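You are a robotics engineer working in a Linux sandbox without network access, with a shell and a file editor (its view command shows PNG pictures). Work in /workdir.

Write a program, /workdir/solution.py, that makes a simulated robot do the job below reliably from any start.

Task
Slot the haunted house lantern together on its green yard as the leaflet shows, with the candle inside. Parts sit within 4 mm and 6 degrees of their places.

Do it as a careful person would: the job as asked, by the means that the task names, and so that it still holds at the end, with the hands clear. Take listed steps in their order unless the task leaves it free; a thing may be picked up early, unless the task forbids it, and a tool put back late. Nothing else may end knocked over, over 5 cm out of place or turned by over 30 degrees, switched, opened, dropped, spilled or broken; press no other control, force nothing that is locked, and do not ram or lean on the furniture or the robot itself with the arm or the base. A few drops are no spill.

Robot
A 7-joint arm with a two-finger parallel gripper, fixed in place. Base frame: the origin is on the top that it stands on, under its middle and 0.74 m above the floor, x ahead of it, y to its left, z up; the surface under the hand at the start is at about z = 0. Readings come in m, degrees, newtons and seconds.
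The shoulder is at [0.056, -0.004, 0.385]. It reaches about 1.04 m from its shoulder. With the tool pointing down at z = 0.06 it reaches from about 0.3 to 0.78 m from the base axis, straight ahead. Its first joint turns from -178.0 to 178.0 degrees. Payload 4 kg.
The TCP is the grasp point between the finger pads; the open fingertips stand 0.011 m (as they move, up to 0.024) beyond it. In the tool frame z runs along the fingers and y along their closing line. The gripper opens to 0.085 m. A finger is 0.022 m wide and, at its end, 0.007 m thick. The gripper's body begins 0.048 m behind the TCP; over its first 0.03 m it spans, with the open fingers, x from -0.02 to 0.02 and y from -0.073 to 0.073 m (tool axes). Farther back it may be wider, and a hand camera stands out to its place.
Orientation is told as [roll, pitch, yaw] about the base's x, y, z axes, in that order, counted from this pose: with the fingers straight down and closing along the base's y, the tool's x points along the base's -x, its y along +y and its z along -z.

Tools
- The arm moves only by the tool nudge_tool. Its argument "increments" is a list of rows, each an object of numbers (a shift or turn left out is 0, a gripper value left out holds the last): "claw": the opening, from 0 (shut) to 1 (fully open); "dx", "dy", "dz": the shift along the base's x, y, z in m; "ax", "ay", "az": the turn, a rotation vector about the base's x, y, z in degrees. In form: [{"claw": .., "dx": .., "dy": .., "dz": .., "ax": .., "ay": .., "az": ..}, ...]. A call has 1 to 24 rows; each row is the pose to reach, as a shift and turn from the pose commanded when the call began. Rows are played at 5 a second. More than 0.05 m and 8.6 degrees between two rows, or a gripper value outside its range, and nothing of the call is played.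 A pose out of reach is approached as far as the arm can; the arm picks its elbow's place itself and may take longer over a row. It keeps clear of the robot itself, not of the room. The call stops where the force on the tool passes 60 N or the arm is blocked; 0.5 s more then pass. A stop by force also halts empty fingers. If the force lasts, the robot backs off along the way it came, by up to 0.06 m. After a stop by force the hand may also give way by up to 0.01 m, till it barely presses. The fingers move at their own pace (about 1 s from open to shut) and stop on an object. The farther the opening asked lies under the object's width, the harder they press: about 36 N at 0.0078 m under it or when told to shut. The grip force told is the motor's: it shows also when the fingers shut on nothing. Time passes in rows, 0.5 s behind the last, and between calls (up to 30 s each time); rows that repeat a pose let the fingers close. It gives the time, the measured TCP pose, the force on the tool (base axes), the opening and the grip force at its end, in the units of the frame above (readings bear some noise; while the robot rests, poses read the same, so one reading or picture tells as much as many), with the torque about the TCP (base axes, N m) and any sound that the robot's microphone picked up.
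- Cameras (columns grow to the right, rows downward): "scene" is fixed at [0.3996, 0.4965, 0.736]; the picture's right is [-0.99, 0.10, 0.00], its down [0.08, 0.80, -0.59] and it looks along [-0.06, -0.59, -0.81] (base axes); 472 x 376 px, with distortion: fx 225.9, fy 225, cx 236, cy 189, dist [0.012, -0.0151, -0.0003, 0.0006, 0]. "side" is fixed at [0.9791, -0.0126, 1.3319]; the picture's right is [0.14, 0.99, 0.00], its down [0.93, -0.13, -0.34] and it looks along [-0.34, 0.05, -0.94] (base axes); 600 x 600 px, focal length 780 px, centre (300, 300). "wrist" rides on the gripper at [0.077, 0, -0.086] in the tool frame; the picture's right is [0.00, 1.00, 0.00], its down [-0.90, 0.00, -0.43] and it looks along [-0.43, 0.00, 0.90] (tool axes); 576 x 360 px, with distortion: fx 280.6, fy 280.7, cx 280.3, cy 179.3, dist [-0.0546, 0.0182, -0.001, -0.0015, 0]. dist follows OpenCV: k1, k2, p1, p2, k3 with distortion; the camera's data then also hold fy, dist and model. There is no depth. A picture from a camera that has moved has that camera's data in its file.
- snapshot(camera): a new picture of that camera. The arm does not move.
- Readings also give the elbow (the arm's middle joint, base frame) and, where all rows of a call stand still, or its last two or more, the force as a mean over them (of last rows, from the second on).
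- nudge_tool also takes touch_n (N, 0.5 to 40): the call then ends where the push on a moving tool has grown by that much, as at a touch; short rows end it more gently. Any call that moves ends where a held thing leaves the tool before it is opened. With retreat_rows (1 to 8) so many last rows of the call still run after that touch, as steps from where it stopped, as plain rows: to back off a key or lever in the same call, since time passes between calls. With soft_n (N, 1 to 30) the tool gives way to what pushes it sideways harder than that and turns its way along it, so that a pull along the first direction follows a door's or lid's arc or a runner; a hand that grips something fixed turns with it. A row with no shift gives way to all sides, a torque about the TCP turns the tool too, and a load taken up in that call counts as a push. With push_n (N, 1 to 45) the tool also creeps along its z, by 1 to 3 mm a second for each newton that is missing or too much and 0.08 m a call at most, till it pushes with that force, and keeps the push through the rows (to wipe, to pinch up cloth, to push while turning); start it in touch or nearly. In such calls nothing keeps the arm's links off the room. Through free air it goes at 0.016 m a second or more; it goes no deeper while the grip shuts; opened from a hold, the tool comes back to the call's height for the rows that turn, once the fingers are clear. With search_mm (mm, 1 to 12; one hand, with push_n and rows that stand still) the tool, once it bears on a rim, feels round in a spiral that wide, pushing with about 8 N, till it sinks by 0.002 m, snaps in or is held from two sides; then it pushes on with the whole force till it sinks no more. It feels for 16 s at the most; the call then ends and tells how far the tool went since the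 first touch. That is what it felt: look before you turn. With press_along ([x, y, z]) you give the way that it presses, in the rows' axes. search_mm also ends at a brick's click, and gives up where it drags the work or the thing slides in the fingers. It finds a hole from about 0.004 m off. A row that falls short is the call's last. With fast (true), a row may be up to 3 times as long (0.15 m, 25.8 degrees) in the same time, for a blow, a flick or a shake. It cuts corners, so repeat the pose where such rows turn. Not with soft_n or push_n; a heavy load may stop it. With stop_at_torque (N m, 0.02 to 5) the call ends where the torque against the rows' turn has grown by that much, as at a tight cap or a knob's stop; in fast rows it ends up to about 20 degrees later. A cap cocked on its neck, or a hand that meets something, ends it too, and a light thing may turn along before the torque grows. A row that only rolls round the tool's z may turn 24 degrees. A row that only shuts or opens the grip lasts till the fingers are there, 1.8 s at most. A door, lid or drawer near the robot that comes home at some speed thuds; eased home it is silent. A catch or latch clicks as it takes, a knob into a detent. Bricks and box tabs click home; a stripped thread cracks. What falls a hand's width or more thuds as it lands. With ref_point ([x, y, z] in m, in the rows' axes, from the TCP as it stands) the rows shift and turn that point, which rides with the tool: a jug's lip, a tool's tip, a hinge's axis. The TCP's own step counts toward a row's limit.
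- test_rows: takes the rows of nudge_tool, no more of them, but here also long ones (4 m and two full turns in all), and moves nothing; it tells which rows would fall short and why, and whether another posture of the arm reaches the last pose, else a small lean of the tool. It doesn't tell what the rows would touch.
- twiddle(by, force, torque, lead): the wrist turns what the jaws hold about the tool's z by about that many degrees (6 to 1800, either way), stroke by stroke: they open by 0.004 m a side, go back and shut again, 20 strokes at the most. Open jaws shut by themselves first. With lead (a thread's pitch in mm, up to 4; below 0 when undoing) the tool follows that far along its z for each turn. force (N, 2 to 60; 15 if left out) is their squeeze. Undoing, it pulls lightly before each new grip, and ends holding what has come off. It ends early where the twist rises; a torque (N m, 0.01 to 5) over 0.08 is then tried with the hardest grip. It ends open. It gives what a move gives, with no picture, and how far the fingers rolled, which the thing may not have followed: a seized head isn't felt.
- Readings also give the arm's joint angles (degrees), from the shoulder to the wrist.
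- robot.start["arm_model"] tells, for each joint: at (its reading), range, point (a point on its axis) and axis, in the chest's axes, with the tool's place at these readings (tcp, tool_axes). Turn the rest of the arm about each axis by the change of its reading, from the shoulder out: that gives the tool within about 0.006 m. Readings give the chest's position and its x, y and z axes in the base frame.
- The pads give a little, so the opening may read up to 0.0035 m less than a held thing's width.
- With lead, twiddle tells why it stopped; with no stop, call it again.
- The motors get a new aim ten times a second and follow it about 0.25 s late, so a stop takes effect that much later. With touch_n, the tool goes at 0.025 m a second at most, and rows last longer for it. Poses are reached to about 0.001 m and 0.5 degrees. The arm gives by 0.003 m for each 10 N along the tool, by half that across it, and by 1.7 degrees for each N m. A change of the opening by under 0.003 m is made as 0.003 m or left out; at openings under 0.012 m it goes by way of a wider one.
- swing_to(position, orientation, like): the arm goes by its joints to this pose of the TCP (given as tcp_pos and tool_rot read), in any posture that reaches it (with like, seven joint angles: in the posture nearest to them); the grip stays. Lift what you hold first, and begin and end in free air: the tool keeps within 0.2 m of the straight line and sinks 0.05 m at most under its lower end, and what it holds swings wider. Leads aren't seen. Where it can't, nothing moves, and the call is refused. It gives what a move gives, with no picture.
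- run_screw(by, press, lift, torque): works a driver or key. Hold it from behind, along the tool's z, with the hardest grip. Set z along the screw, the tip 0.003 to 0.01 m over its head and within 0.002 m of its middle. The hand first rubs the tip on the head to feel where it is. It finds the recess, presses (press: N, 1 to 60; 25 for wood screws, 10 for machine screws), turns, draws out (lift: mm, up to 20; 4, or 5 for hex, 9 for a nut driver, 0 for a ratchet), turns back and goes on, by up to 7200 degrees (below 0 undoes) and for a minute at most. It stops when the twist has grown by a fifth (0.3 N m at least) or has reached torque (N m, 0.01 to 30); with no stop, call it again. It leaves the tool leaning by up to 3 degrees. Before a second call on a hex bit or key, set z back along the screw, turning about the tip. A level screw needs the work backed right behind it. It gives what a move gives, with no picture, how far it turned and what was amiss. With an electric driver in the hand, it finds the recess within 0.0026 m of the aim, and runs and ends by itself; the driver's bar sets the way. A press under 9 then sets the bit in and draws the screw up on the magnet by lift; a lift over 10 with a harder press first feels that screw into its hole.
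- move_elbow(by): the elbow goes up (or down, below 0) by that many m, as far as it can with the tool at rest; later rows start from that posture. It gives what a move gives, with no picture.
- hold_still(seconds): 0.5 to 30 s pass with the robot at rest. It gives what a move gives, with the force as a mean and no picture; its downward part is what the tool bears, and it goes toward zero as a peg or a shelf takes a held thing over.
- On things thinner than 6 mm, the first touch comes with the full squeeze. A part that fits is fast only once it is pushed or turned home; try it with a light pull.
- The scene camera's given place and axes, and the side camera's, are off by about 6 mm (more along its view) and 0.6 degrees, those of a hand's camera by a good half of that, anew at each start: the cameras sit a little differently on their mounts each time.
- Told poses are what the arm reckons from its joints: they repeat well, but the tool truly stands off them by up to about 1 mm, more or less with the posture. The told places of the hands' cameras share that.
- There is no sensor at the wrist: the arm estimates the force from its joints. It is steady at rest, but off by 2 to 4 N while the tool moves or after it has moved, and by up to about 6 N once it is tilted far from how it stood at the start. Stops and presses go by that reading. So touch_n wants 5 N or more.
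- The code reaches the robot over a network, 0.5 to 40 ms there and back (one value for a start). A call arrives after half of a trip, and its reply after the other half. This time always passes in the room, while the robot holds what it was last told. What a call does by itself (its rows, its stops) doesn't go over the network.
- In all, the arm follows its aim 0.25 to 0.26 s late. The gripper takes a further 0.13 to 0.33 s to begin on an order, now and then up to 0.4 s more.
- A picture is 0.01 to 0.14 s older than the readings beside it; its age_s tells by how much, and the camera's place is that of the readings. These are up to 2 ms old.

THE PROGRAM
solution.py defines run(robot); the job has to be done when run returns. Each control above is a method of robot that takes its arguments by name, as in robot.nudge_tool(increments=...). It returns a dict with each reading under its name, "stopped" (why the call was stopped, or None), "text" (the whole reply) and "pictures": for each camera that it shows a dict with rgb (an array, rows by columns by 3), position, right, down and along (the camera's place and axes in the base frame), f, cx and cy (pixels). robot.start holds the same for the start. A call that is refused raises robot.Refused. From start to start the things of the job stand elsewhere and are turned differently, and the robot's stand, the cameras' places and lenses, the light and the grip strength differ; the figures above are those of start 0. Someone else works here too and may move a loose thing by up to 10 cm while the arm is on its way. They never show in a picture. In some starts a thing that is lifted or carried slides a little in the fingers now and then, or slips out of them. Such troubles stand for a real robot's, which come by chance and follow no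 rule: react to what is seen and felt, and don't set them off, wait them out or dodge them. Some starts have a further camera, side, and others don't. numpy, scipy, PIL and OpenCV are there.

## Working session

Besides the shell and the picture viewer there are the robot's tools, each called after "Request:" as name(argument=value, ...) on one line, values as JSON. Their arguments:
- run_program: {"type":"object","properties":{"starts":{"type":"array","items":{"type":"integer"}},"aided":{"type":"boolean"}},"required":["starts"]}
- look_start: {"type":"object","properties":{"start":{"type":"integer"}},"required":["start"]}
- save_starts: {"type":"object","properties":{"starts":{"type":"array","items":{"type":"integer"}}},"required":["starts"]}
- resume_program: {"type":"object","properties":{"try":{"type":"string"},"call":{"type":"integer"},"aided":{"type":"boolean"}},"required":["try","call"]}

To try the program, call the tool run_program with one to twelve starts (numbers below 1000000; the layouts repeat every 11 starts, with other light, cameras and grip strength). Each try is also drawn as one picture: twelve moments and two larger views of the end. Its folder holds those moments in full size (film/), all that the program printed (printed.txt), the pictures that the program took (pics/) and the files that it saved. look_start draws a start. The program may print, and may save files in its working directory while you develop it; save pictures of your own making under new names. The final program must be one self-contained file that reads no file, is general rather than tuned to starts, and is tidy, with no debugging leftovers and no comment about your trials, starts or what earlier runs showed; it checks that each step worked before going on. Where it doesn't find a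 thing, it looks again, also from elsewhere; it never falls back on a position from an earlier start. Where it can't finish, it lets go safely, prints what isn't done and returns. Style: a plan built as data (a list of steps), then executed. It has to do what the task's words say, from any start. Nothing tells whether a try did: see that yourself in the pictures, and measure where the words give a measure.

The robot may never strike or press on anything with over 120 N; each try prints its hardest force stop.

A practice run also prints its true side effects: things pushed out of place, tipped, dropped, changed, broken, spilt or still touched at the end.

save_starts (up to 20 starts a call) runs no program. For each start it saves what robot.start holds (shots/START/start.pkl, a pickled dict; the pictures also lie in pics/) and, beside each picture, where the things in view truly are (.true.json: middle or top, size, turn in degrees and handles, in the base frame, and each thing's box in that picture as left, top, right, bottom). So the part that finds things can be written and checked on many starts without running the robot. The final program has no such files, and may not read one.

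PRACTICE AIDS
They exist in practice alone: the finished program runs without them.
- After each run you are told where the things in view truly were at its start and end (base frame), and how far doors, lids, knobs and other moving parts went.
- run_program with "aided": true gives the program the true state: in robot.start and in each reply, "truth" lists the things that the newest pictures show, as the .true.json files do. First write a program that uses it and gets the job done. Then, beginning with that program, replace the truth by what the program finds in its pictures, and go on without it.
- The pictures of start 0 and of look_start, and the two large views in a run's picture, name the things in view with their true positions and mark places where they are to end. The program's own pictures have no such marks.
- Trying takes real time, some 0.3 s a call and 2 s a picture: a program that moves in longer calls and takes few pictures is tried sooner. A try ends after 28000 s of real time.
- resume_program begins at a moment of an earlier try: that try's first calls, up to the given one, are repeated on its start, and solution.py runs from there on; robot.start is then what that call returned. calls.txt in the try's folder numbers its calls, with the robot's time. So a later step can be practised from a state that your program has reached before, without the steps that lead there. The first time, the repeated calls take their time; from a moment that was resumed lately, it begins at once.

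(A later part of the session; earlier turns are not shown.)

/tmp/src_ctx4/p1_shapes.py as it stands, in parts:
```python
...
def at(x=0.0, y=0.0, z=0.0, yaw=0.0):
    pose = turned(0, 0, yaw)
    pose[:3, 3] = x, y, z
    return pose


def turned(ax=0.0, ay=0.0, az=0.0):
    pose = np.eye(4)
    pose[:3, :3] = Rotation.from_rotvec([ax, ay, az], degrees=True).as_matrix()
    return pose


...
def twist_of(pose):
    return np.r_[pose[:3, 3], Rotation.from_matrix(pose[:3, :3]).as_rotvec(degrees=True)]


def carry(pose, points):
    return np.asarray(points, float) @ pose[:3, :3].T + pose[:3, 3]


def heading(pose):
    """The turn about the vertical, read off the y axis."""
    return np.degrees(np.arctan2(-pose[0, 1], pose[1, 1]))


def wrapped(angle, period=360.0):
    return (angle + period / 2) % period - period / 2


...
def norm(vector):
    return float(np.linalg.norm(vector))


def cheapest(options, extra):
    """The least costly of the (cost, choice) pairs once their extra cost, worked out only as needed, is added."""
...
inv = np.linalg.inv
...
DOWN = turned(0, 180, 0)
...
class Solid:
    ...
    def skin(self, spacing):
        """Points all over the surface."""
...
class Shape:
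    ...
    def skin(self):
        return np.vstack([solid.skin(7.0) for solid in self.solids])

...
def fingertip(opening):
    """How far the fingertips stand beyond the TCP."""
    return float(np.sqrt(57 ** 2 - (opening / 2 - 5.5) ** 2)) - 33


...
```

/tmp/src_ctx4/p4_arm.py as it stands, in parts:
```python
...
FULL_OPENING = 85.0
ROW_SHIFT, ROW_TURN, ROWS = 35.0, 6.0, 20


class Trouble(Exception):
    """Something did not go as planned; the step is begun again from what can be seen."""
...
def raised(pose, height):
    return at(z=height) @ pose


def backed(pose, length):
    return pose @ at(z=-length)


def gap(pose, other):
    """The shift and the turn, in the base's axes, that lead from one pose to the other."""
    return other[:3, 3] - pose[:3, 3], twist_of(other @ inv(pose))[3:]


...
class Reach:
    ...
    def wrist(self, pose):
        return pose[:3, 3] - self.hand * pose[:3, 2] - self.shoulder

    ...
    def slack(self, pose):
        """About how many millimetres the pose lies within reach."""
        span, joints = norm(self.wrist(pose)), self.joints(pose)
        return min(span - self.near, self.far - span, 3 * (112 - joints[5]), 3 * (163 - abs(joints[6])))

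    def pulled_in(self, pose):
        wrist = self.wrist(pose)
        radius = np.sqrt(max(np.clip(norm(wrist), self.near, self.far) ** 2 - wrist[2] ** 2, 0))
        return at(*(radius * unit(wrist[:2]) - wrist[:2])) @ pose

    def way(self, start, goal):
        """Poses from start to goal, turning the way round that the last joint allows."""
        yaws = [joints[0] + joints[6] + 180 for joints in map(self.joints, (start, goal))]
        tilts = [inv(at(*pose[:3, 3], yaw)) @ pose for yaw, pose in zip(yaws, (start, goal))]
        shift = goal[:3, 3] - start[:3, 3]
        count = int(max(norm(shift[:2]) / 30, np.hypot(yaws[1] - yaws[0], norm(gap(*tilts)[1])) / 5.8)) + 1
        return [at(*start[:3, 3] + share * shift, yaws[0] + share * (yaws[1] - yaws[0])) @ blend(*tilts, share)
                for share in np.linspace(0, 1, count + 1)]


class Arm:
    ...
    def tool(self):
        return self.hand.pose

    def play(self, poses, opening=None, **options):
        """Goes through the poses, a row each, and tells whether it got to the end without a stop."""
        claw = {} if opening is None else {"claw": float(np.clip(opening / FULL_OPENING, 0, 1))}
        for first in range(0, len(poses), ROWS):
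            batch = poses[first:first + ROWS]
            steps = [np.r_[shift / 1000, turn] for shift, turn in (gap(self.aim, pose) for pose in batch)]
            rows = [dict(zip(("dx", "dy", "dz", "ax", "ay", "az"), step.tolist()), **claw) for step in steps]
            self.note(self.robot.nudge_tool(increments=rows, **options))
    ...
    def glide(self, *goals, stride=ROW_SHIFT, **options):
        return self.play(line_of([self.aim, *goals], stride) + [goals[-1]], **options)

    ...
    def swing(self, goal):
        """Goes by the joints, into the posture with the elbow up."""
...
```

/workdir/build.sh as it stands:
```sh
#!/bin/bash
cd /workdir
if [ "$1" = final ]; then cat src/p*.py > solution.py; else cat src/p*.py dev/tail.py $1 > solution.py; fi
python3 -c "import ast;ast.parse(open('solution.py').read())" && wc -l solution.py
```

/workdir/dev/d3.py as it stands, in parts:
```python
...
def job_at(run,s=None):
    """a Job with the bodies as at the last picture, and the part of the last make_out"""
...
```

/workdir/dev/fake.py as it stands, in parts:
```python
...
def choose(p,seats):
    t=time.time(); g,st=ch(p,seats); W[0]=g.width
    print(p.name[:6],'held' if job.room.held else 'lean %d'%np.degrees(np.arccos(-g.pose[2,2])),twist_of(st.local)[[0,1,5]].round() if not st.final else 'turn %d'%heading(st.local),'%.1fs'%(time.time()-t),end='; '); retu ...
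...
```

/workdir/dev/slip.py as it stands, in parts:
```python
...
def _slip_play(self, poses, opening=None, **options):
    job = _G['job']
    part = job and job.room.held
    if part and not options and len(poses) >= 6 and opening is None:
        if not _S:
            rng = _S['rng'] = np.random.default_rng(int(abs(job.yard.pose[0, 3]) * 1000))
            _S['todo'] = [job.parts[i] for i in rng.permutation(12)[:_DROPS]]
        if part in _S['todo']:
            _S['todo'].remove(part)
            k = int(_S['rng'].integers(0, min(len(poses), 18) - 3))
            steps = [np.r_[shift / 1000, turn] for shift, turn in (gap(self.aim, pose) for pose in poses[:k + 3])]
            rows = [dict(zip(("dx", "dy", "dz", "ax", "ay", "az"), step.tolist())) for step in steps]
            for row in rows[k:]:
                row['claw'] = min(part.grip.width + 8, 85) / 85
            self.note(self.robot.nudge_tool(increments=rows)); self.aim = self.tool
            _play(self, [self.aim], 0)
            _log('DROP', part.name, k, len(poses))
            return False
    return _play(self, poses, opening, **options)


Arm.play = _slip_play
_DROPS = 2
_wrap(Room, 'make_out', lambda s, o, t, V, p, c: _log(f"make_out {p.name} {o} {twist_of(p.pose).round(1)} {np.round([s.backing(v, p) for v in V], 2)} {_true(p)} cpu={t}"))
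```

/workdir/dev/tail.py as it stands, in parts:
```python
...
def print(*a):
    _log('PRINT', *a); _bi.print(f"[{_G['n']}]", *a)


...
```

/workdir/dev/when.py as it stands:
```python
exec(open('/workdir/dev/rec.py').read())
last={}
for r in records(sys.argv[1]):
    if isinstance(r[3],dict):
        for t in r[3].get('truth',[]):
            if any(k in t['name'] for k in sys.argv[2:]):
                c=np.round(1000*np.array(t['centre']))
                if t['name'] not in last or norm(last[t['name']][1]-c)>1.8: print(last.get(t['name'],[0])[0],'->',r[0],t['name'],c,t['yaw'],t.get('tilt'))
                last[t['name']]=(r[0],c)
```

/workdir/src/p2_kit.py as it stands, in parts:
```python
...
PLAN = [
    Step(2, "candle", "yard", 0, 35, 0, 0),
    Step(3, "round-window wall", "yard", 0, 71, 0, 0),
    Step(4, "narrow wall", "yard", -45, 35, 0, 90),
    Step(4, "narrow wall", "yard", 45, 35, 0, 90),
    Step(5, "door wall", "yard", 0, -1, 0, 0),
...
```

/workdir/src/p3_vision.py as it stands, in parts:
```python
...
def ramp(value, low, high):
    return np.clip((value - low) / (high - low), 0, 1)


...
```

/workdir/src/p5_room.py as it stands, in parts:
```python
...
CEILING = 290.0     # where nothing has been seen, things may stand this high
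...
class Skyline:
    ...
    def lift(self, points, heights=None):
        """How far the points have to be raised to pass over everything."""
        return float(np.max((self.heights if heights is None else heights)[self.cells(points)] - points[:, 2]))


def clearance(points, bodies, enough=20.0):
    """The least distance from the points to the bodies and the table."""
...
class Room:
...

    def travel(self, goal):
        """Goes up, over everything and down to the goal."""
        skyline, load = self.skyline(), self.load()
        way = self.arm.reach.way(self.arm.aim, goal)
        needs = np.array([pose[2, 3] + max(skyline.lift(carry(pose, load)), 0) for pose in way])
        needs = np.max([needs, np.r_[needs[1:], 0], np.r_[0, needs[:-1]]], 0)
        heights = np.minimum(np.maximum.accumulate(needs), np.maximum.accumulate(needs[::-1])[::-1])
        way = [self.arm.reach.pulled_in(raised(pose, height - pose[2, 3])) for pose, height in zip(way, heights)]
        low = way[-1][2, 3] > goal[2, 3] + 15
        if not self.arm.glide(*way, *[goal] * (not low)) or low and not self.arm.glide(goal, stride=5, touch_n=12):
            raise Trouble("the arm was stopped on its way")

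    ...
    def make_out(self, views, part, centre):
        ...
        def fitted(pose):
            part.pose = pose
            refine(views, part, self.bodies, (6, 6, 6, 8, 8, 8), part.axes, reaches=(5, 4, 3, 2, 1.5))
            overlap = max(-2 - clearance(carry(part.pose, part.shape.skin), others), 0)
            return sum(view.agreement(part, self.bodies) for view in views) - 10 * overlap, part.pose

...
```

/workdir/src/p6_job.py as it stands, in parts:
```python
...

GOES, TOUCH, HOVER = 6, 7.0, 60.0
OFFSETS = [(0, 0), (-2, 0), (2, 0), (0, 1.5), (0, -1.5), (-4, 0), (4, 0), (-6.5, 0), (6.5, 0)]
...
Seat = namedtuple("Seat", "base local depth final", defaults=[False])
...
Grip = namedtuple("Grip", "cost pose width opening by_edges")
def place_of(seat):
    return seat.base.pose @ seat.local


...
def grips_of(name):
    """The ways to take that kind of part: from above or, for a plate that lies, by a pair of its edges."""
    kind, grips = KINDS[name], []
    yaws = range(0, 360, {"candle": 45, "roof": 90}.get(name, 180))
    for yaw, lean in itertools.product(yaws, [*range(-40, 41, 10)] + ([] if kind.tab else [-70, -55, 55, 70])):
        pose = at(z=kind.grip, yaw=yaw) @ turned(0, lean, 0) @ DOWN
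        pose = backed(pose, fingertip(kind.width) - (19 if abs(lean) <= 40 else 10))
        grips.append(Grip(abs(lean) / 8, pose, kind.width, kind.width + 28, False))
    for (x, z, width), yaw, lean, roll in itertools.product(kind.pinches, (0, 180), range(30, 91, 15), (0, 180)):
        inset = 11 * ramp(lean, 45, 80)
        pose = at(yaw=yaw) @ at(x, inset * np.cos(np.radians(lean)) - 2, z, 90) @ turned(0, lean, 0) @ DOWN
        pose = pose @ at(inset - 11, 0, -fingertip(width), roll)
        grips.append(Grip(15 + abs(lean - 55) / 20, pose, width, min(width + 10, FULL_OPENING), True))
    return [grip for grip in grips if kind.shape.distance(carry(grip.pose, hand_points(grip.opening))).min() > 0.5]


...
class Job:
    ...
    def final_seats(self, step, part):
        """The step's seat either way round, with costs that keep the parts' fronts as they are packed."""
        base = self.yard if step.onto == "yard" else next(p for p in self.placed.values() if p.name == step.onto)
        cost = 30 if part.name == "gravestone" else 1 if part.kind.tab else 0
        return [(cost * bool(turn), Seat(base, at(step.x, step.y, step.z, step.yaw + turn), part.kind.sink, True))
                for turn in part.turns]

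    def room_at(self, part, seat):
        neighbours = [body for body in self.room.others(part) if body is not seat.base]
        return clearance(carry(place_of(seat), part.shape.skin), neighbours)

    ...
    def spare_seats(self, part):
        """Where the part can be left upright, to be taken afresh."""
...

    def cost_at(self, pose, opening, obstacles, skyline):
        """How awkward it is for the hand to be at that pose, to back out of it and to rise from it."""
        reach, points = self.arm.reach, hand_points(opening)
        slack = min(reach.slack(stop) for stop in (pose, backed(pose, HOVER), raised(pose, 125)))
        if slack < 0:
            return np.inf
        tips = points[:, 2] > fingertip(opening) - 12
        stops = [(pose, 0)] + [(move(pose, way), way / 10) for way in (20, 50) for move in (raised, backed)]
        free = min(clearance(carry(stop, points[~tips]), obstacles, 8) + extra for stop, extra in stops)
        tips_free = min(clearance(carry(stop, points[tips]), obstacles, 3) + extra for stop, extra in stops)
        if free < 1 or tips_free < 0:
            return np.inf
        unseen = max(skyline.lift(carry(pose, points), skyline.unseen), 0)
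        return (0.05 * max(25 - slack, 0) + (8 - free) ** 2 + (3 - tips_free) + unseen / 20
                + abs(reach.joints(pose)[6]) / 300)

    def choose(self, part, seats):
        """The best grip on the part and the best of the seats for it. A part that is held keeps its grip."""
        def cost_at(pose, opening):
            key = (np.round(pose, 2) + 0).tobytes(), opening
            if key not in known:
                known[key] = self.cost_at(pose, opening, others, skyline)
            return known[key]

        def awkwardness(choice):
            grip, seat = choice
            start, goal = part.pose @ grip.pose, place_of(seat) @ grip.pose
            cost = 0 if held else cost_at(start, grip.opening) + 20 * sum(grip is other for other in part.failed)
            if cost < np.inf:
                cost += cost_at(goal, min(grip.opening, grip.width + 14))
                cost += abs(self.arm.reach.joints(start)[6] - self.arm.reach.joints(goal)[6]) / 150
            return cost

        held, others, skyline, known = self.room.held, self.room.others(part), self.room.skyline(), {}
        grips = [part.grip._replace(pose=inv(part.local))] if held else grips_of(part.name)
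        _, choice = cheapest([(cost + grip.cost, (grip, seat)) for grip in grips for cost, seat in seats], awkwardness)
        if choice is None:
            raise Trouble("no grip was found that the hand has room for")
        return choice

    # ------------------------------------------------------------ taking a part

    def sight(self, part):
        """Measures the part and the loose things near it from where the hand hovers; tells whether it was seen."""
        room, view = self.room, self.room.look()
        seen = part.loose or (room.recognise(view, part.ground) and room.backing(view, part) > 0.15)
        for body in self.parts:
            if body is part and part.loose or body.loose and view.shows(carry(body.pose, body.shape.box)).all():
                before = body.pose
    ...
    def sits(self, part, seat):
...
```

```bash
cd /workdir; python3 - <<'E'
p='src/p1_shapes.py'; s=open(p).read()
s=s.replace('''def wrapped(angle''','''def slant(pose):
    """The angle between the z axis and the vertical, up or down."""
    return np.degrees(np.arccos(min(abs(pose[2, 2]), 1)))


def wrapped(angle''')
open(p,'w').write(s)

p='src/p4_arm.py'; s=open(p).read()
s=s.replace("ROW_SHIFT, ROW_TURN, ROWS = 35.0, 6.0, 20\n","ROW_SHIFT, ROW_TURN, ROWS = 35.0, 6.0, 20\nSLIGHT, STEEP = 42.0, 62.0     # slants of the tool: up to the first it travels so, and beyond the second it never goes\n")
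s=s.replace('''def gap(pose, other):''','''def upright(pose):
    return at(*pose[:3, 3], heading(pose)) @ DOWN


def gap(pose, other):''')
s=s.replace('''        span, joints = norm(self.wrist(pose)), self.joints(pose)
        return min(span''','''        span, joints = norm(self.wrist(pose)), self.joints(pose)
        if slant(pose) > STEEP or pose[2, 2] > 0:
            return -np.inf
        return min(span''')
s=s.replace('''    def way(self, start, goal):
        """Poses from start to goal, turning the way round that the last joint allows."""
''','''    def way(self, start, goal):
        """Poses from start to goal; a tool that slants much at either end is upright in between."""
        stops = [start] + [upright(pose) for pose in (start, goal) if slant(pose) > SLIGHT] + [goal]
        return [pose for one, other in zip(stops, stops[1:]) for pose in self.leg(one, other)]

    def leg(self, start, goal):
        """Poses from start to goal, turning the way round that the last joint allows."""
''')
s=s.replace('''        return self.hand.pose

    def play''','''        return self.hand.pose

    @property
    def cramped(self):
        """Whether the elbow has swung out or the wrist has turned over."""
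        joints = self.reply["joint angles"]
        return joints[2] > 50 or abs(joints[4]) > 130 or joints[5] < -40 or abs(joints[6]) > 172

    def play''')
open(p,'w').write(s)

p='src/p5_room.py'; s=open(p).read()
s=s.replace('''    def travel(self, goal):
        """Goes up, over everything and down to the goal."""
''','''    def unwind(self):
        """Rises high above everything and takes the arm into its usual posture, with the tool upright."""
        arm = self.arm
        arm.glide(arm.reach.pulled_in(raised(arm.aim, max(CEILING + 130 - arm.tool[2, 3], 0))), stride=20, touch_n=20)
        if arm.tool[2, 3] > CEILING + 60:
            arm.swing(arm.reach.pulled_in(at(*arm.tool[:3, 3], arm.reach.joints(arm.tool)[0] + 130) @ DOWN))

    def travel(self, goal):
        """Goes up, over everything and down to the goal."""
        if self.arm.cramped:
            self.unwind()
''')
s=s.replace('''raise Trouble("the arm was stopped on its way")''','''raise Trouble(self.arm.reply["stopped"] or "the arm fell short of where it was sent")''')
s=s.replace('''            overlap = max(-2 - clearance(carry(part.pose, part.shape.skin), others), 0)
''','''            overlap = max(-2 - clearance(carry(part.pose, part.shape.skin[part.shape.skin[:, 2] > 0]), others), 0)
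''')
open(p,'w').write(s)

p='src/p6_job.py'; s=open(p).read()
s=s.replace("GOES, TOUCH, HOVER = 6,","GOES, TOUCH, HOVER = 8,")
old=s[s.index("    for yaw, lean in itertools.product(yaws"):s.index("    return [grip for grip in grips")]
s=s.replace(old,'''    for yaw, lean in itertools.product(yaws, [*range(-40, 41, 10)] + ([] if kind.tab else [-90, -58, -48, 48, 58, 90])):
        pose = at(z=kind.grip, yaw=yaw) @ turned(0, lean, 0) @ DOWN
        pose = backed(pose, fingertip(kind.width) - (19 if abs(lean) <= 40 else 10))
        grips.append(Grip(abs(lean) / 8, pose, kind.width, kind.width + 28, False))
    for (x, z, width), yaw, lean, roll in itertools.product(kind.pinches, (0, 180), range(30, 121, 15), (0, 180)):
        inset = 11 * ramp(90 - abs(lean - 90), 45, 80)     # how far the pads' touch lies from their lower corner
        pose = at(yaw=yaw) @ at(x, inset * abs(np.cos(np.radians(lean))) - 2, z, 90) @ turned(0, lean, 0) @ DOWN
        pose = pose @ at((11 - inset) * np.sign(lean - 90), 0, -fingertip(width), roll)
        grips.append(Grip(15 + abs(lean - 45) / 10, pose, width, min(width + 14, FULL_OPENING), True))
''')
s=s.replace('''    def cost_at(self, pose, opening, obstacles, skyline):''','''    def beds(self, part):
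        """Flat places where the part has room to lie."""
        lying = at(*-part.shape.box.mean(0) * (1, 0, 1))
        seats = [Seat(ground, at(x, y, part.shape.box[1, 1], yaw) @ turned(tip, 0, 0) @ lying, 0)
                 for ground in self.grounds for x, y in itertools.product((-60, -20, 20, 60), repeat=2)
                 for tip in (90, -90) for yaw in range(0, 360, 45)]
        seats = [seat for seat in seats if self.room_at(part, seat) > 18]
        return seats[::len(seats) // 150 * 2 + 1]

    def cost_at(self, pose, opening, obstacles, skyline):''')
s=s.replace('''        unseen = max(skyline.lift(carry(pose, points), skyline.unseen), 0)
        return (0.05 * max(25 - slack, 0) + (8 - free) ** 2 + (3 - tips_free) + unseen / 20
                + abs(reach.joints(pose)[6]) / 300)
''','''        unseen, joints = max(skyline.lift(carry(pose, points), skyline.unseen), 0), reach.joints(pose)
        straight = max(45 - joints[5], 0) * (slant(pose) > SLIGHT)     # a straight wrist sends the elbow astray
        return 0.05 * max(25 - slack, 0) + (8 - free) ** 2 + 3 - tips_free + unseen / 20 + abs(joints[6]) / 300 + straight
''')
old=s[s.index("    def choose(self"):s.index("    # ------------------------------------------------------------ taking a part")]
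s=s.replace(old,'''    def choose(self, part, seats):
        """The best grip on the part and the best of the seats for it. A part that is held keeps its grip.

        Where no grip serves both ends, the part goes to a bed from which one does.
        """
        def cost_at(pose, opening):
            key = (np.round(pose, 2) + 0).tobytes(), opening
            if key not in known:
                known[key] = self.cost_at(pose, opening, others, skyline)
            return known[key]

        def best(pose, seats):
            def awkwardness(choice):
                grip, seat = choice
                start, goal = pose @ grip.pose, place_of(seat) @ grip.pose
                return (cost_at(goal, min(grip.opening, grip.width + 14))
                        + abs(self.arm.reach.joints(start)[6] - self.arm.reach.joints(goal)[6]) / 150)

            takes = [(0 if held else grip.cost + cost_at(pose @ grip.pose, grip.opening)
                      + 20 * sum(grip is other for other in part.failed), grip) for grip in grips]
            return cheapest([(take + cost, (grip, seat)) for take, grip in takes for cost, seat in seats], awkwardness)

        held, others, skyline, known = self.room.held, self.room.others(part), self.room.skyline(), {}
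        grips = [part.grip._replace(pose=inv(part.local))] if held else grips_of(part.name)
        _, choice = best(part.pose, seats)
        if choice is None and not held and part.name != "roof":
            _, choice = best(part.pose, [(best(place_of(bed), seats)[0], bed) for bed in self.beds(part)])
        if choice is None:
            raise Trouble("no grip was found that the hand has room for")
        return choice

''')
open(p,'w').write(s)
E
cat > dev/d4.py <<'E'
exec(open('/workdir/dev/d3.py').read().split("if __name__")[0])
for n in sys.argv[1:]:
    job,part,S=job_at(n); step=[s for s in PLAN if s.kind==part.name][-1]; t=time.time()
    try:
        g,st=job.choose(part,job.final_seats(step,part)+job.spare_seats(part))
        print(n,part.name,g.width,'lean',round(np.degrees(np.arccos(-g.pose[2,2]))),'slants',round(slant(part.pose@g.pose)),round(slant(place_of(st)@g.pose)),st.base.name,twist_of(st.local).round(),st.depth,round(time.time()-t))
        if not st.depth:
            part.pose=place_of(st); g,st=job.choose(part,job.final_seats(step,part)+job.spare_seats(part)); print('   then',g.width,round(slant(part.pose@g.pose)),round(slant(place_of(st)@g.pose)),st.base.name,st.final,job.arm.reach.joints(part.pose@g.pose).round(),job.arm.reach.joints(place_of(st)@g.pose).round())
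    except Trouble as e: print(n,e,round(time.time()-t))
E
export OMP_NUM_THREADS=1 OPENBLAS_NUM_THREADS=1; python3 dev/d4.py 012_start2 012_start4 012_start5; cd dev; python3 fake.py 3 | tail -2 | cut -c1-700
```

```text
012_start2 tree 58 lean 105 slants 15 15 parts board [60. 69.  3. 90.  0.  0.] 0 47
   then 58 45 45 yard False [ 11.  74.   0.  65.   0.  85. -12.] [ 22.  72.   0.  55.   0.  95. 158.]
012_start4 gravestone 34 lean 90 slants 0 0 parts board [ 76. -20.   3.  69. -69. -69.] 0 34
   then 34 45 45 yard True [-20.  63.   0. 116.   0.  45. -69.] [ 21.  71.   0.  71.   0.  81. 156.]
012_start5 fence 78 lean 45 slants 45 45 parts board [-34.  60.   3.  69.  69.  69.] 0 25
   then 78 45 45 parts board False [  -1.   64.    0.  113.    0.   47. -136.] [-46.  68.   0.  85.   0.  72.  -1.]
survey 35; candle lean 0 turn 0 3.5s; round- lean 20 turn 0 1.0s; narrow lean 30 turn 89 0.8s; narrow lean 0 turn 89 1.2s; door w lean 0 turn 0 1.5s; roof lean 0 turn 0 2.0s; bat lean 0 turn 0 0.9s; tree lean 9 turn 180 1.8s; graves lean 9 turn 0 1.2s; graves lean 9 turn 0 0.5s; fence lean 0 turn 0 0.9s; fence lean 0 turn 0 0.7s; 
sim 473 cpu 27
```

```bash
cd /workdir; sed -i 's/min(part.grip.width + 8, 85)/min(part.grip.width + 20, 85)/; s/^_DROPS = 2/_DROPS = 3/; s/            _play(self, \[self.aim\], 0)/            _play(self, [self.aim] * 2); _play(self, [self.aim], 0)/' dev/slip.py; ./build.sh dev/slip.py
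cat > dev/sum.sh <<'E'
# summary of recoveries in a batch
for d in /workdir/runs/$1_start*; do echo "--- ${d##*_} press:$(grep -c 'hardest press' $d/log.txt) $(tail -n 3 $d/log.txt | grep PRINT | cut -c1-60)"; awk '/^DROP|^PRINT Step/{on=1} on&&/^(DROP|make_out|==|sits|PRINT Step|settled)/{print} /^sits.*True/&&on&&fin{on=0} /^==/{fin=($0~/final=True/)}' $d/log.txt | grep -v "fell short" | sed 's/cpu=.*//;s/  */ /g;s/^make_out \([a-z -]*\) \(True\|False\) \[[^]]*\]/\2/;s/ yaw [-0-9.]*//;s/^== [a-z -]* \(grip\|held\) \[[^]]*\]/\1/;s/\[[^]]*\] final=//;s/^sits [a-z -]*/sits /;s/TRUE-est//' | cut -c1-100 | uniq | tr '\n' ';' | sed 's/DROP/\n  /g' | cut -c1-600; echo; done
E
```

```text
1750 solution.py
```

Request:
run_program(starts=[8,9,10,11,12,13,14,15], aided=true)

```text
start 8: the program ran to its end; ended at 844 s after 350 calls; force stops 0; side effects: none; picture: runs/013_start8/film.png
truly, at the start (base frame, m): lantern yard middle [0.513, 0.036, 0.011], turned 56.0 degrees; round-window wall middle [0.298, -0.075, 0.055], turned 41.0 degrees; narrow wall middle [0.211, -0.15, 0.055], turned 41.0 degrees; narrow wall middle [0.745, 0.279, 0.055], turned 45.0 degrees; door wall middle [0.34, -0.123, 0.055], turned 41.0 degrees; rooftop bat middle [0.382, -0.171, 0.035], turned 41.0 degrees; bare tree middle [0.698, 0.326, 0.069], turned 45.0 degrees; gravestone middle [0.79, 0.233, 0.036], turned 45.0 degrees; gravestone middle [0.296, -0.247, 0.036], turned 41.0 degrees; picket fence middle [0.254, -0.198, 0.034], turned 41.0 degrees; picket fence middle [0.424, -0.219, 0.034], turned 41.0 degrees; battery candle middle [0.737, 0.124, 0.05], turned 45.0 degrees; tower roof middle [0.646, 0.223, 0.06], turned 45.0 degrees; lantern parts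 board middle [0.321, -0.183, 0.01], turned 41.0 degrees; lantern fittings board middle [0.724, 0.216, 0.01], turned 45.0 degrees; lantern leaflet middle [0.322, 0.285, 0.133], turned 58.0 degrees
truly, at the end (base frame, m): lantern yard middle [0.513, 0.036, 0.011], turned 56.0 degrees; round-window wall middle [0.455, 0.075, 0.057], turned 56.0 degrees; narrow wall middle [0.46, 0.018, 0.057], turned -34.0 degrees; narrow wall middle [0.51, 0.093, 0.057], turned 146.0 degrees; door wall middle [0.514, 0.035, 0.057], turned 56.0 degrees; rooftop bat middle [0.485, 0.055, 0.194], turned 56.0 degrees; bare tree middle [0.531, 0.134, 0.071], turned -124.0 degrees; gravestone middle [0.477, -0.046, 0.038], turned 56.0 degrees; gravestone middle [0.42, -0.015, 0.038], turned 56.0 degrees; picket fence middle [0.618, 0.051, 0.036], turned 56.0 degrees; picket fence middle [0.539, -0.066, 0.036], turned 56.0 degrees; battery candle middle [0.485, 0.055, 0.036], turned 56.0 degrees; tower roof middle [0.485, 0.055, 0.139], turned 57.0 degrees; lantern parts board middle [0.321, -0.183, 0.01], turned 41.0 degrees; lantern leaflet middle [0.322, 0.285, 0.133], turned 58.0 degrees; lantern fittings board middle [0.724, 0.216, 0.01], turned 45.0 degrees
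[76] Step 4, narrow wall: the arm fell short of where it was sent.
[149] Step 6, roof: the arm fell short of where it was sent.
[297] Step 10, fence: the arm fell short of where it was sent.
[350] The lantern is built.

start 9: the program ran to its end; ended at 928 s after 404 calls; force stops 0; side effects: none; picture: runs/013_start9/film.png
truly, at the start (base frame, m): lantern yard middle [0.527, 0.037, 0.011], turned 44.0 degrees; round-window wall middle [0.302, -0.079, 0.055], turned 48.0 degrees; narrow wall middle [0.226, -0.165, 0.055], turned 48.0 degrees; narrow wall middle [0.745, 0.279, 0.055], turned 45.0 degrees; door wall middle [0.35, -0.122, 0.055], turned 48.0 degrees; rooftop bat middle [0.398, -0.164, 0.035], turned 48.0 degrees; bare tree middle [0.698, 0.326, 0.069], turned 45.0 degrees; gravestone middle [0.79, 0.233, 0.036], turned 45.0 degrees; gravestone middle [0.322, -0.25, 0.036], turned 48.0 degrees; picket fence middle [0.274, -0.208, 0.034], turned 48.0 degrees; picket fence middle [0.446, -0.207, 0.034], turned 48.0 degrees; battery candle middle [0.737, 0.124, 0.05], turned 45.0 degrees; tower roof middle [0.646, 0.223, 0.06], turned 45.0 degrees; lantern fittings board middle [0.724, 0.216, 0.01], turned 45.0 degrees; lantern leaflet middle [0.285, 0.23, 0.133], turned 54.0 degrees
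truly, at the end (base frame, m): lantern yard middle [0.527, 0.037, 0.011], turned 44.0 degrees; round-window wall middle [0.478, 0.088, 0.057], turned 44.0 degrees; narrow wall middle [0.471, 0.03, 0.057], turned 134.0 degrees; narrow wall middle [0.535, 0.093, 0.057], turned 134.0 degrees; door wall middle [0.528, 0.036, 0.057], turned 44.0 degrees; rooftop bat middle [0.503, 0.062, 0.194], turned 45.0 degrees; bare tree middle [0.565, 0.129, 0.071], turned -136.0 degrees; gravestone middle [0.475, -0.036, 0.038], turned 44.0 degrees; gravestone middle [0.425, 0.007, 0.038], turned 45.0 degrees; picket fence middle [0.632, 0.03, 0.036], turned 44.0 degrees; picket fence middle [0.532, -0.068, 0.036], turned 45.0 degrees; battery candle middle [0.503, 0.061, 0.036], turned 52.0 degrees; tower roof middle [0.503, 0.062, 0.139], turned 45.0 degrees; lantern leaflet middle [0.285, 0.23, 0.133], turned 54.0 degrees; lantern parts board middle [0.338, -0.184, 0.01], turned 48.0 degrees; lantern fittings board middle [0.724, 0.216, 0.01], turned 45.0 degrees
[45] Step 2, candle: the arm fell short of where it was sent.
[102] Step 4, narrow wall: the arm fell short of where it was sent.
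[182] Step 4, narrow wall: the part does not go in.
[372] Step 10, fence: the arm fell short of where it was sent.
[404] The lantern is built.

start 10: the program ran to its end; ended at 1096 s after 449 calls; force stops 0; side effects: none; picture: runs/013_start10/film.png
truly, at the start (base frame, m): lantern yard middle [0.441, 0.019, 0.011], turned 44.0 degrees; round-window wall middle [0.261, -0.126, 0.055], turned 49.0 degrees; narrow wall middle [0.185, -0.212, 0.055], turned 49.0 degrees; narrow wall middle [0.716, 0.252, 0.055], turned 57.0 degrees; door wall middle [0.309, -0.168, 0.055], turned 49.0 degrees; rooftop bat middle [0.357, -0.21, 0.035], turned 49.0 degrees; bare tree middle [0.661, 0.288, 0.069], turned 57.0 degrees; gravestone middle [0.771, 0.217, 0.036], turned 57.0 degrees; gravestone middle [0.281, -0.297, 0.036], turned 49.0 degrees; picket fence middle [0.233, -0.254, 0.034], turned 49.0 degrees; picket fence middle [0.405, -0.252, 0.034], turned 49.0 degrees; battery candle middle [0.742, 0.098, 0.05], turned 57.0 degrees; tower roof middle [0.631, 0.176, 0.06], turned 57.0 degrees; lantern parts board middle [0.298, -0.23, 0.01], turned 49.0 degrees
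truly, at the end (base frame, m): lantern yard middle [0.441, 0.019, 0.011], turned 44.0 degrees; round-window wall middle [0.392, 0.07, 0.057], turned 44.0 degrees; narrow wall middle [0.384, 0.013, 0.057], turned 134.0 degrees; narrow wall middle [0.449, 0.075, 0.057], turned 134.0 degrees; door wall middle [0.441, 0.018, 0.057], turned 44.0 degrees; rooftop bat middle [0.418, 0.045, 0.194], turned 44.0 degrees; bare tree middle [0.479, 0.111, 0.071], turned -136.0 degrees; gravestone middle [0.388, -0.053, 0.038], turned 44.0 degrees; gravestone middle [0.338, -0.01, 0.038], turned 44.0 degrees; picket fence middle [0.546, 0.011, 0.036], turned -136.0 degrees; picket fence middle [0.444, -0.086, 0.036], turned 44.0 degrees; battery candle middle [0.417, 0.044, 0.036], turned 43.0 degrees; tower roof middle [0.418, 0.045, 0.139], turned 44.0 degrees; lantern leaflet middle [0.283, 0.251, 0.133], turned 33.0 degrees; lantern fittings board middle [0.71, 0.185, 0.01], turned 57.0 degrees; lantern parts board middle [0.299, -0.229, 0.01], turned 48.0 degrees
[126] Step 4, narrow wall: the arm fell short of where it was sent.
[202] Step 6, roof: the arm fell short of where it was sent.
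[276] Step 9, gravestone: stopped in row 9: the held thing left the tool; the commanded pose is now the measured one.
[291] Step 9, gravestone: the part is not in the fingers.
[414] Step 10, fence: the arm fell short of where it was sent.
[449] The lantern is built.

start 11: the program ran to its end; ended at 1021 s after 382 calls; force stops 0; side effects: none; picture: runs/013_start11/film.png
truly, at the start (base frame, m): lantern yard middle [0.488, 0.067, 0.011], turned 46.0 degrees; round-window wall middle [0.273, -0.036, 0.055], turned 44.0 degrees; narrow wall middle [0.19, -0.115, 0.055], turned 44.0 degrees; narrow wall middle [0.709, 0.315, 0.055], turned 45.0 degrees; door wall middle [0.317, -0.082, 0.055], turned 44.0 degrees; rooftop bat middle [0.361, -0.128, 0.035], turned 44.0 degrees; bare tree middle [0.662, 0.361, 0.069], turned 45.0 degrees; gravestone middle [0.755, 0.269, 0.036], turned 45.0 degrees; gravestone middle [0.278, -0.208, 0.036], turned 44.0 degrees; picket fence middle [0.234, -0.162, 0.034], turned 44.0 degrees; picket fence middle [0.405, -0.174, 0.034], turned 44.0 degrees; battery candle middle [0.702, 0.159, 0.05], turned 45.0 degrees; tower roof middle [0.61, 0.258, 0.06], turned 45.0 degrees; lantern parts board middle [0.3, -0.143, 0.01], turned 44.0 degrees
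truly, at the end (base frame, m): lantern yard middle [0.488, 0.067, 0.011], turned 46.0 degrees; round-window wall middle [0.437, 0.116, 0.057], turned 46.0 degrees; narrow wall middle [0.432, 0.058, 0.057], turned -44.0 degrees; narrow wall middle [0.494, 0.123, 0.057], turned 136.0 degrees; door wall middle [0.489, 0.066, 0.057], turned 46.0 degrees; rooftop bat middle [0.463, 0.09, 0.194], turned 47.0 degrees; bare tree middle [0.523, 0.161, 0.071], turned 46.0 degrees; gravestone middle [0.438, -0.007, 0.038], turned 46.0 degrees; gravestone middle [0.387, 0.034, 0.038], turned 46.0 degrees; picket fence middle [0.593, 0.064, 0.036], turned 46.0 degrees; picket fence middle [0.496, -0.038, 0.036], turned 46.0 degrees; battery candle middle [0.464, 0.091, 0.036], turned 47.0 degrees; tower roof middle [0.463, 0.09, 0.139], turned 47.0 degrees; lantern fittings board middle [0.689, 0.251, 0.01], turned 45.0 degrees; lantern leaflet middle [0.256, 0.297, 0.133], turned 56.0 degrees; lantern parts board middle [0.3, -0.143, 0.01], turned 44.0 degrees
[171] Step 8, tree: the arm fell short of where it was sent.
[233] Step 9, gravestone: the arm fell short of where it was sent.
[307] Step 10, fence: the arm fell short of where it was sent.
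[382] The lantern is built.

start 12: the program ran to its end; ended at 1045 s after 421 calls; force stops 0; side effects: none; picture: runs/013_start12/film.png
truly, at the start (base frame, m): lantern yard middle [0.523, 0.014, 0.011], turned 45.0 degrees; round-window wall middle [0.309, -0.076, 0.055], turned 48.0 degrees; narrow wall middle [0.232, -0.162, 0.055], turned 48.0 degrees; narrow wall middle [0.738, 0.269, 0.055], turned 39.0 degrees; door wall middle [0.356, -0.119, 0.055], turned 48.0 degrees; rooftop bat middle [0.404, -0.161, 0.035], turned 48.0 degrees; bare tree middle [0.696, 0.32, 0.069], turned 39.0 degrees; gravestone middle [0.779, 0.218, 0.036], turned 39.0 degrees; gravestone middle [0.327, -0.247, 0.036], turned 48.0 degrees; picket fence middle [0.28, -0.204, 0.034], turned 48.0 degrees; picket fence middle [0.452, -0.204, 0.034], turned 48.0 degrees; battery candle middle [0.716, 0.114, 0.05], turned 39.0 degrees; tower roof middle [0.634, 0.222, 0.06], turned 39.0 degrees; lantern parts board middle [0.344, -0.181, 0.01], turned 48.0 degrees
truly, at the end (base frame, m): lantern yard middle [0.523, 0.014, 0.011], turned 45.0 degrees; round-window wall middle [0.473, 0.064, 0.057], turned 45.0 degrees; narrow wall middle [0.467, 0.007, 0.057], turned 135.0 degrees; narrow wall middle [0.53, 0.071, 0.057], turned 135.0 degrees; door wall middle [0.524, 0.013, 0.057], turned 45.0 degrees; rooftop bat middle [0.499, 0.038, 0.194], turned 45.0 degrees; bare tree middle [0.56, 0.107, 0.071], turned 45.0 degrees; gravestone middle [0.472, -0.059, 0.038], turned 45.0 degrees; gravestone middle [0.422, -0.017, 0.038], turned 45.0 degrees; picket fence middle [0.628, 0.009, 0.036], turned 46.0 degrees; picket fence middle [0.529,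 -0.09, 0.036], turned 45.0 degrees; battery candle middle [0.498, 0.039, 0.036], turned 45.0 degrees; tower roof middle [0.499, 0.039, 0.139], turned 45.0 degrees; lantern parts board middle [0.344, -0.181, 0.01], turned 48.0 degrees; lantern leaflet middle [0.286, 0.239, 0.133], turned 36.0 degrees; lantern fittings board middle [0.711, 0.207, 0.01], turned 39.0 degrees
[133] Step 6, roof: the arm fell short of where it was sent.
[188] Step 8, tree: the arm fell short of where it was sent.
[204] Step 8, tree: the part is not in the fingers.
[243] Step 8, tree: stopped in row 19: the held thing left the tool; the commanded pose is now the measured one.
[335] Step 9, gravestone: the arm fell short of where it was sent.
[421] The lantern is built.

start 13: the program ran to its end; ended at 807 s after 246 calls; force stops 0; side effects: none; picture: runs/013_start13/film.png
truly, at the start (base frame, m): lantern yard middle [0.41, 0.33, 0.011], turned 90.0 degrees; round-window wall middle [0.334, 0.12, 0.055], turned 89.0 degrees; narrow wall middle [0.331, 0.005, 0.055], turned 89.0 degrees; narrow wall middle [0.383, 0.664, 0.055], turned 83.0 degrees; door wall middle [0.398, 0.118, 0.055], turned 89.0 degrees; rooftop bat middle [0.462, 0.117, 0.035], turned 89.0 degrees; bare tree middle [0.318, 0.672, 0.069], turned 83.0 degrees; gravestone middle [0.448, 0.657, 0.036], turned 83.0 degrees; gravestone middle [0.459, 0.002, 0.036], turned 89.0 degrees; picket fence middle [0.395, 0.003, 0.034], turned 89.0 degrees; picket fence middle [0.526, 0.115, 0.034], turned 89.0 degrees; battery candle middle [0.474, 0.538, 0.05], turned 83.0 degrees; tower roof middle [0.341, 0.558, 0.06], turned 83.0 degrees; lantern parts board middle [0.429, 0.063, 0.01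], turned 89.0 degrees
truly, at the end (base frame, m): lantern yard middle [0.41, 0.33, 0.011], turned 90.0 degrees; round-window wall middle [0.339, 0.33, 0.057], turned 90.0 degrees; narrow wall middle [0.375, 0.285, 0.057], turned 180.0 degrees; narrow wall middle [0.375, 0.375, 0.057], turned -180.0 degrees; door wall middle [0.411, 0.33, 0.057], turned -90.0 degrees; rooftop bat middle [0.375, 0.331, 0.194], turned 90.0 degrees; bare tree middle [0.37, 0.422, 0.071], turned -90.0 degrees; gravestone middle [0.448, 0.657, 0.036], turned 83.0 degrees; gravestone middle [0.376, 0.199, 0.038], turned 90.0 degrees; picket fence middle [0.395, 0.003, 0.034], turned 89.0 degrees; picket fence middle [0.526, 0.115, 0.034], turned 89.0 degrees; battery candle middle [0.376, 0.33, 0.036], turned 90.0 degrees; tower roof middle [0.375, 0.331, 0.139], turned 91.0 degrees
[115] Step 5, door wall: the arm fell short of where it was sent.
[173] Step 7, bat: the arm fell short of where it was sent.
[229] Step 9, gravestone: the arm fell short of where it was sent.
[239] Step 9, gravestone: no grip was found that the hand has room for.
[240] Step 9, gravestone: no grip was found that the hand has room for.
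[241] Step 9, gravestone: no grip was found that the hand has room for.
[242] Step 9, gravestone: no grip was found that the hand has room for.
[243] Step 9, gravestone: no grip was found that the hand has room for.
[244] Step 9, gravestone: no grip was found that the hand has room for.
[245] Step 9, gravestone: no grip was found that the hand has room for.
[246] Stopped: the gravestone could not be put in its place. Not in place: gravestone (step 9), gravestone (step 9), fence (step 10), fence (step 10).

start 14: the program ran to its end; ended at 928 s after 248 calls; force stops 0; side effects: none; picture: runs/013_start14/film.png
truly, at the start (base frame, m): lantern yard middle [0.476, -0.033, 0.011], turned 50.0 degrees; round-window wall middle [0.247, -0.106, 0.055], turned 44.0 degrees; narrow wall middle [0.165, -0.186, 0.055], turned 44.0 degrees; narrow wall middle [0.705, 0.237, 0.055], turned 48.0 degrees; door wall middle [0.292, -0.152, 0.055], turned 44.0 degrees; rooftop bat middle [0.337, -0.197, 0.035], turned 44.0 degrees; bare tree middle [0.656, 0.281, 0.069], turned 48.0 degrees; gravestone middle [0.754, 0.194, 0.036], turned 48.0 degrees; gravestone middle [0.254, -0.278, 0.036], turned 44.0 degrees; picket fence middle [0.21, -0.232, 0.034], turned 44.0 degrees; picket fence middle [0.381, -0.243, 0.034], turned 44.0 degrees; battery candle middle [0.707, 0.082, 0.05], turned 48.0 degrees; tower roof middle [0.609, 0.175, 0.06], turned 48.0 degrees; lantern fittings board middle [0.688, 0.173, 0.01], turned 48.0 degrees; lantern leaflet middle [0.276, 0.244, 0.133], turned 36.0 degrees
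truly, at the end (base frame, m): lantern yard middle [0.476, -0.033, 0.011], turned 50.0 degrees; round-window wall middle [0.422, 0.013, 0.057], turned 50.0 degrees; narrow wall middle [0.247, -0.137, 0.069], turned 46.0 degrees; narrow wall middle [0.705, 0.237, 0.055], turned 48.0 degrees; door wall middle [0.268, -0.128, 0.055], turned 46.0 degrees; rooftop bat middle [0.311, -0.169, 0.035], turned 46.0 degrees; bare tree middle [0.656, 0.281, 0.069], turned 48.0 degrees; gravestone middle [0.754, 0.194, 0.036], turned 48.0 degrees; gravestone middle [0.231, -0.252, 0.036], turned 46.0 degrees; picket fence middle [0.186, -0.209, 0.034], turned 46.0 degrees; picket fence middle [0.357, -0.213, 0.034], turned 46.0 degrees; battery candle middle [0.45, -0.01, 0.036], turned 50.0 degrees; tower roof middle [0.609, 0.175, 0.06], turned 48.0 degrees; lantern leaflet middle [0.242, 0.317, 0.133], turned 44.0 degrees; lantern fittings board middle [0.688, 0.173, 0.01], turned 48.0 degrees
[84] Step 4, narrow wall: the arm fell short of where it was sent.
[98] Step 4, narrow wall: the part is not in the fingers.
[114] Step 4, narrow wall: the part is not in the fingers.
[128] Step 4, narrow wall: the part is not in the fingers.
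[165] Step 4, narrow wall: the part is not in the fingers.
[202] Step 4, narrow wall: the part is not in the fingers.
[233] Step 4, narrow wall: the arm fell short of where it was sent.
[247] Step 4, narrow wall: stopped in row 4: the force on the tool changed by as much as was asked; the commanded pose now lies on the row's line, as far along as the tool got.
[248] Stopped: the narrow wall could not be put in its place. Not in place: narrow wall (step 4), narrow wall (step 4), door wall (step 5), roof (step 6), bat (step 7), tree (step 8), gravestone (step 9), gravestone (step 9), fence (step 10), fence (step 10).

start 15: the program ran to its end; ended at 440 s after 109 calls; force stops 0; side effects: none; picture: runs/013_start15/film.png
truly, at the start (base frame, m): lantern yard middle [0.362, 0.313, 0.011], turned 86.0 degrees; round-window wall middle [0.296, 0.1, 0.055], turned 91.0 degrees; narrow wall middle [0.299, -0.015, 0.055], turned 91.0 degrees; narrow wall middle [0.383, 0.666, 0.055], turned 91.0 degrees; door wall middle [0.36, 0.101, 0.055], turned 91.0 degrees; rooftop bat middle [0.424, 0.102, 0.035], turned 91.0 degrees; bare tree middle [0.317, 0.665, 0.069], turned 91.0 degrees; gravestone middle [0.448, 0.666, 0.036], turned 91.0 degrees; gravestone middle [0.427, -0.013, 0.036], turned 91.0 degrees; picket fence middle [0.363, -0.014, 0.034], turned 91.0 degrees; picket fence middle [0.488, 0.104, 0.034], turned 91.0 degrees; battery candle middle [0.49, 0.552, 0.05], turned 91.0 degrees; tower roof middle [0.355, 0.555, 0.06], turned 91.0 degrees; lantern leaflet middle [0.09, 0.364, 0.133], turned 96.0 degrees; lantern fittings board middle [0.415, 0.606, 0.01], turned 91.0 degrees
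truly, at the end (base frame, m): lantern yard middle [0.362, 0.313, 0.011], turned 86.0 degrees; round-window wall middle [0.291, 0.317, 0.057], turned 87.0 degrees; narrow wall middle [0.332, 0.339, 0.047], turned -179.0 degrees; narrow wall middle [0.383, 0.666, 0.055], turned 91.0 degrees; door wall middle [0.36, 0.101, 0.055], turned 91.0 degrees; rooftop bat middle [0.424, 0.102, 0.035], turned 91.0 degrees; bare tree middle [0.317, 0.665, 0.069], turned 91.0 degrees; gravestone middle [0.448, 0.666, 0.036], turned 91.0 degrees; gravestone middle [0.427, -0.013, 0.036], turned 91.0 degrees; picket fence middle [0.363, -0.014, 0.034], turned 91.0 degrees; picket fence middle [0.488, 0.104, 0.034], turned 91.0 degrees; battery candle middle [0.327, 0.315, 0.036], turned 81.0 degrees; tower roof middle [0.355, 0.555, 0.06], turned 91.0 degrees
[76] Step 4, narrow wall: the arm fell short of where it was sent.
[92] Step 4, narrow wall: stopped in row 20: the held thing left the tool; the commanded pose is now the measured one.
[103] Step 4, narrow wall: no grip was found that the hand has room for.
[104] Step 4, narrow wall: no grip was found that the hand has room for.
[105] Step 4, narrow wall: no grip was found that the hand has room for.
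[106] Step 4, narrow wall: no grip was found that the hand has room for.
[107] Step 4, narrow wall: no grip was found that the hand has room for.
[108] Step 4, narrow wall: no grip was found that the hand has room for.
[109] Stopped: the narrow wall could not be put in its place. Not in place: narrow wall (step 4), narrow wall (step 4), door wall (step 5), roof (step 6), bat (step 7), tree (step 8), gravestone (step 9), gravestone (step 9), fence (step 10), fence (step 10).
```

```bash
cd /workdir; bash dev/sum.sh 013; python3 dev/when.py 013_start14 leaflet board; python3 dev/when.py 013_start12 leaflet
```

```text
--- start10 press:0 PRINT The lantern is built.

   narrow wall 7 18;True [0.81 0.74 0.76]  [-1.5 0.6 -1. ] tilt 70/70 ;grip w=64 seat yard False ;sits True;grip w=6.0 seat yard True ;sits True;
   roof 9 13;True [0.71 0.72 0.74]  [0.8 0.5 0.6] tilt 1/1 ;grip w=28 seat yard True ;sits True;PRINT Step 9, gravestone: stopped in row 9: the held thing left the tool; the commanded pose is now ;True [0.87 0.83 0.9 ]  [0. 1.9 0.4] tilt 90/90 ;grip w=34 seat fittings board False ;PRINT Step 9, gravestone: the part is not in the fingers.;True [0.97 0.88 0.86]  [1.1 1.2 1. ] tilt 90/90 ;grip w=34 seat fittings board False ;sits False;grip w=34 seat fittings board False ;sits True;grip w=6.0 seat yard True ;sits True;
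   fence 11 18;True [0.82 0.77 0.64]  [-0.8 0.6 1.7] tilt 20/20 ;grip w=78 seat yard True ;sits True;

--- start11 press:0 PRINT The lantern is built.

   tree 14 33;True [0.6 0.71 0.7 ]  [ 0.3 0. -0.1] tilt 0/0 ;grip w=6.0 seat yard True ;sits True;
   gravestone 13 21;False [0.03 0.25 0.1 ]  [-23.1 237.9 10.9] tilt 0/84 ;False [0.27 0.2 0.08]  [-168. -165.2 -162.7] tilt 39/119 ;False [0. 0.12 0.38]  [ 63.4 -228.8 175.3] tilt 0/126 ;False [0.34 0.42 0.32]  [ -67.8 -178.8 -32. ] tilt 0/16 ;True [0.55 0.66 0.66]  [-0.1 0.1 0.4] tilt 39/40 ;grip w=6.0 seat yard True ;sits True;
   fence 4 8;True [0.68 0.81 0.81]  [-0.1 -0.1 -0.4] tilt 90/89 ;grip w=78 seat parts board False ;sits False;grip w=78 seat yard True ;sits True;

--- start12 press:0 PRINT The lantern is built.

   roof 7 12;True [0.82 0.77 0.81]  [ 0.1 0.1 -0.3] tilt 54/54 ;grip w=28 seat yard True ;sits True;
   tree 5 33;True [0.72 0.83 0.75]  [0.1 1.4 0.4] tilt 90/91 ;grip w=58 seat fittings board False ;PRINT Step 8, tree: the part is not in the fingers.;True [0.85 0.79 0.91]  [-0.1 0.7 0.5] tilt 90/91 ;grip w=58 seat fittings board False ;sits True;grip w=6.0 seat yard True ;PRINT Step 8, tree: stopped in row 19: the held thing left the tool; the commanded pose is now the m;True [0.85 0.71 0.84]  [-0.5 -0.2 0.1] tilt 89/89 ;grip w=16 seat fittings board False ;sits False;grip w=6.0 seat yard True ;held w=6.0 seat yard False ;settled tree [ 3.8 0.3 2.5 0.1 -0.9 0. ];sits True;grip w=6.0 seat yar
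   gravestone 3 20;True [0.62 0.72 0.84]  [-0. 0.3 0.6] tilt 0/0 ;grip w=6.0 seat yard True ;held w=6.0 seat yard False ;settled gravestone [-0.5 0.5 -0.8 0.1 -0. 0. ];sits True;grip w=6.0 seat yard True ;sits True;

--- start13 press:0 PRINT Step 9, gravestone: no grip was found that the hand ha
PRINT Stopped: the gravestone could not be put in its place.

   door wall 4 11;True [0.89 0.86 0.85]  [ 0.1 0.1 -0.3] tilt 90/90 ;grip w=37 seat yard True ;sits True;
   bat 4 16;True [0.72 0.66 0.63]  [0.1 0.4 0.4] tilt 24/25 ;grip w=6.0 seat roof True ;sits True;
   gravestone 7 11;True [0.88 0.72 0.69]  [-0.1 0.4 0.1] tilt 77/78 ;PRINT Step 9, gravestone: no grip was found that the hand has room for.;

--- start14 press:0 PRINT Step 4, narrow wall: stopped in row 4: the force on th
PRINT Stopped: the narrow wall could not be put in its place

   narrow wall 7 21;True [0.74 0.78 0.71]  [0.6 0.6 0.2] tilt 31/31 ;grip w=6.0 seat yard True ;PRINT Step 4, narrow wall: the part is not in the fingers.;True [0.7 0.45 0.8 ]  [-0.6 0.4 0.3] tilt 22/22 ;grip w=6.0 seat yard True ;PRINT Step 4, narrow wall: the part is not in the fingers.;True [0.66 0.42 0.81]  [0.1 0.6 0.1] tilt 18/17 ;grip w=6.0 seat yard True ;PRINT Step 4, narrow wall: the part is not in the fingers.;False [0.2 0.4 0.31]  [ 1.4 15.2 -4.7] tilt 14/88 ;False [0.2 0.43 0.27]  [-36. -18.7 -69.7] tilt 14/49 ;True [0.57 0.44 0.31]  [-183.2 201.7 100.4] tilt 14/151 ;grip w=64 sea

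--- start15 press:0 PRINT Step 4, narrow wall: no grip was found that the hand h
PRINT Stopped: the narrow wall could not be put in its place

   narrow wall 10 18;True [0.59 0.94 0.83]  [-0.2 0.5 0.2] tilt 133/133 ;grip w=64 seat yard False ;PRINT Step 4, narrow wall: stopped in row 20: the held thing left the tool; the commanded pose is no;True [0.95 0.85 0.7 ]  [0.1 0.2 0.1] tilt 64/64 ;PRINT Step 4, narrow wall: no grip was found that the hand has room for.;

--- start8 press:0 PRINT The lantern is built.

   narrow wall 0 17;True [0.71 0.62 0.79]  [ 0.5 -0.4 0.1] tilt 0/0 ;grip w=6.0 seat yard True ;sits True;
   roof 3 12;True [0.83 0.74 0.75]  [-0.3 0.4 0.1] tilt 0/0 ;grip w=28 seat yard True ;sits True;
   fence 14 21;True [0.85 0.78 0.82]  [-0.2 0. -0.2] tilt 0/1 ;grip w=78 seat parts board False ;sits True;grip w=6.0 seat yard True ;sits True;

--- start9 press:0 PRINT The lantern is built.

   candle 8 12;True [0.76 0.86 0.85]  [-0.2 0.4 -0.2] tilt 0/0 ;grip w=36 seat yard True ;sits True;
   narrow wall 3 19;True [0.72 0.82 0.96]  [ 0.2 1. -0.8] tilt 102/103 ;grip w=64 seat yard False ;sits False;grip w=64 seat yard True ;PRINT Step 4, narrow wall: the part does not go in.;held w=64 seat yard False ;sits True;grip w=6.0 seat yard True ;sits True;
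   fence 6 23;True [0.56 0.72 0.78]  [-0.1 0.8 -0. ] tilt 0/1 ;grip w=6.0 seat yard True ;sits True;

0 -> 0 lantern fittings board [688. 173.  10.] 48.0 0
0 -> 0 lantern leaflet [276. 244. 133.] 36.0 0
0 -> 7 lantern parts board [ 276. -213.   10.] 44.0 0
97 -> 98 lantern parts board [ 267. -203.   10.] 45.0 0
113 -> 114 lantern parts board [ 259. -195.   10.] 46.0 0
127 -> 128 lantern parts board [ 251. -187.   10.] 46.0 0
164 -> 165 lantern leaflet [268. 252. 133.] 35.0 0
165 -> 166 lantern leaflet [268. 256. 133.] 35.0 0
177 -> 178 lantern leaflet [258. 299. 133.] 39.0 0
179 -> 180 lantern leaflet [256. 302. 133.] 39.0 0
245 -> 246 lantern leaflet [244. 313. 133.] 43.0 0
246 -> 247 lantern leaflet [242. 317. 133.] 44.0 0
0 -> 7 lantern leaflet [289. 238. 133.] 35.0 0
267 -> 268 lantern leaflet [286. 239. 133.] 36.0 0
```

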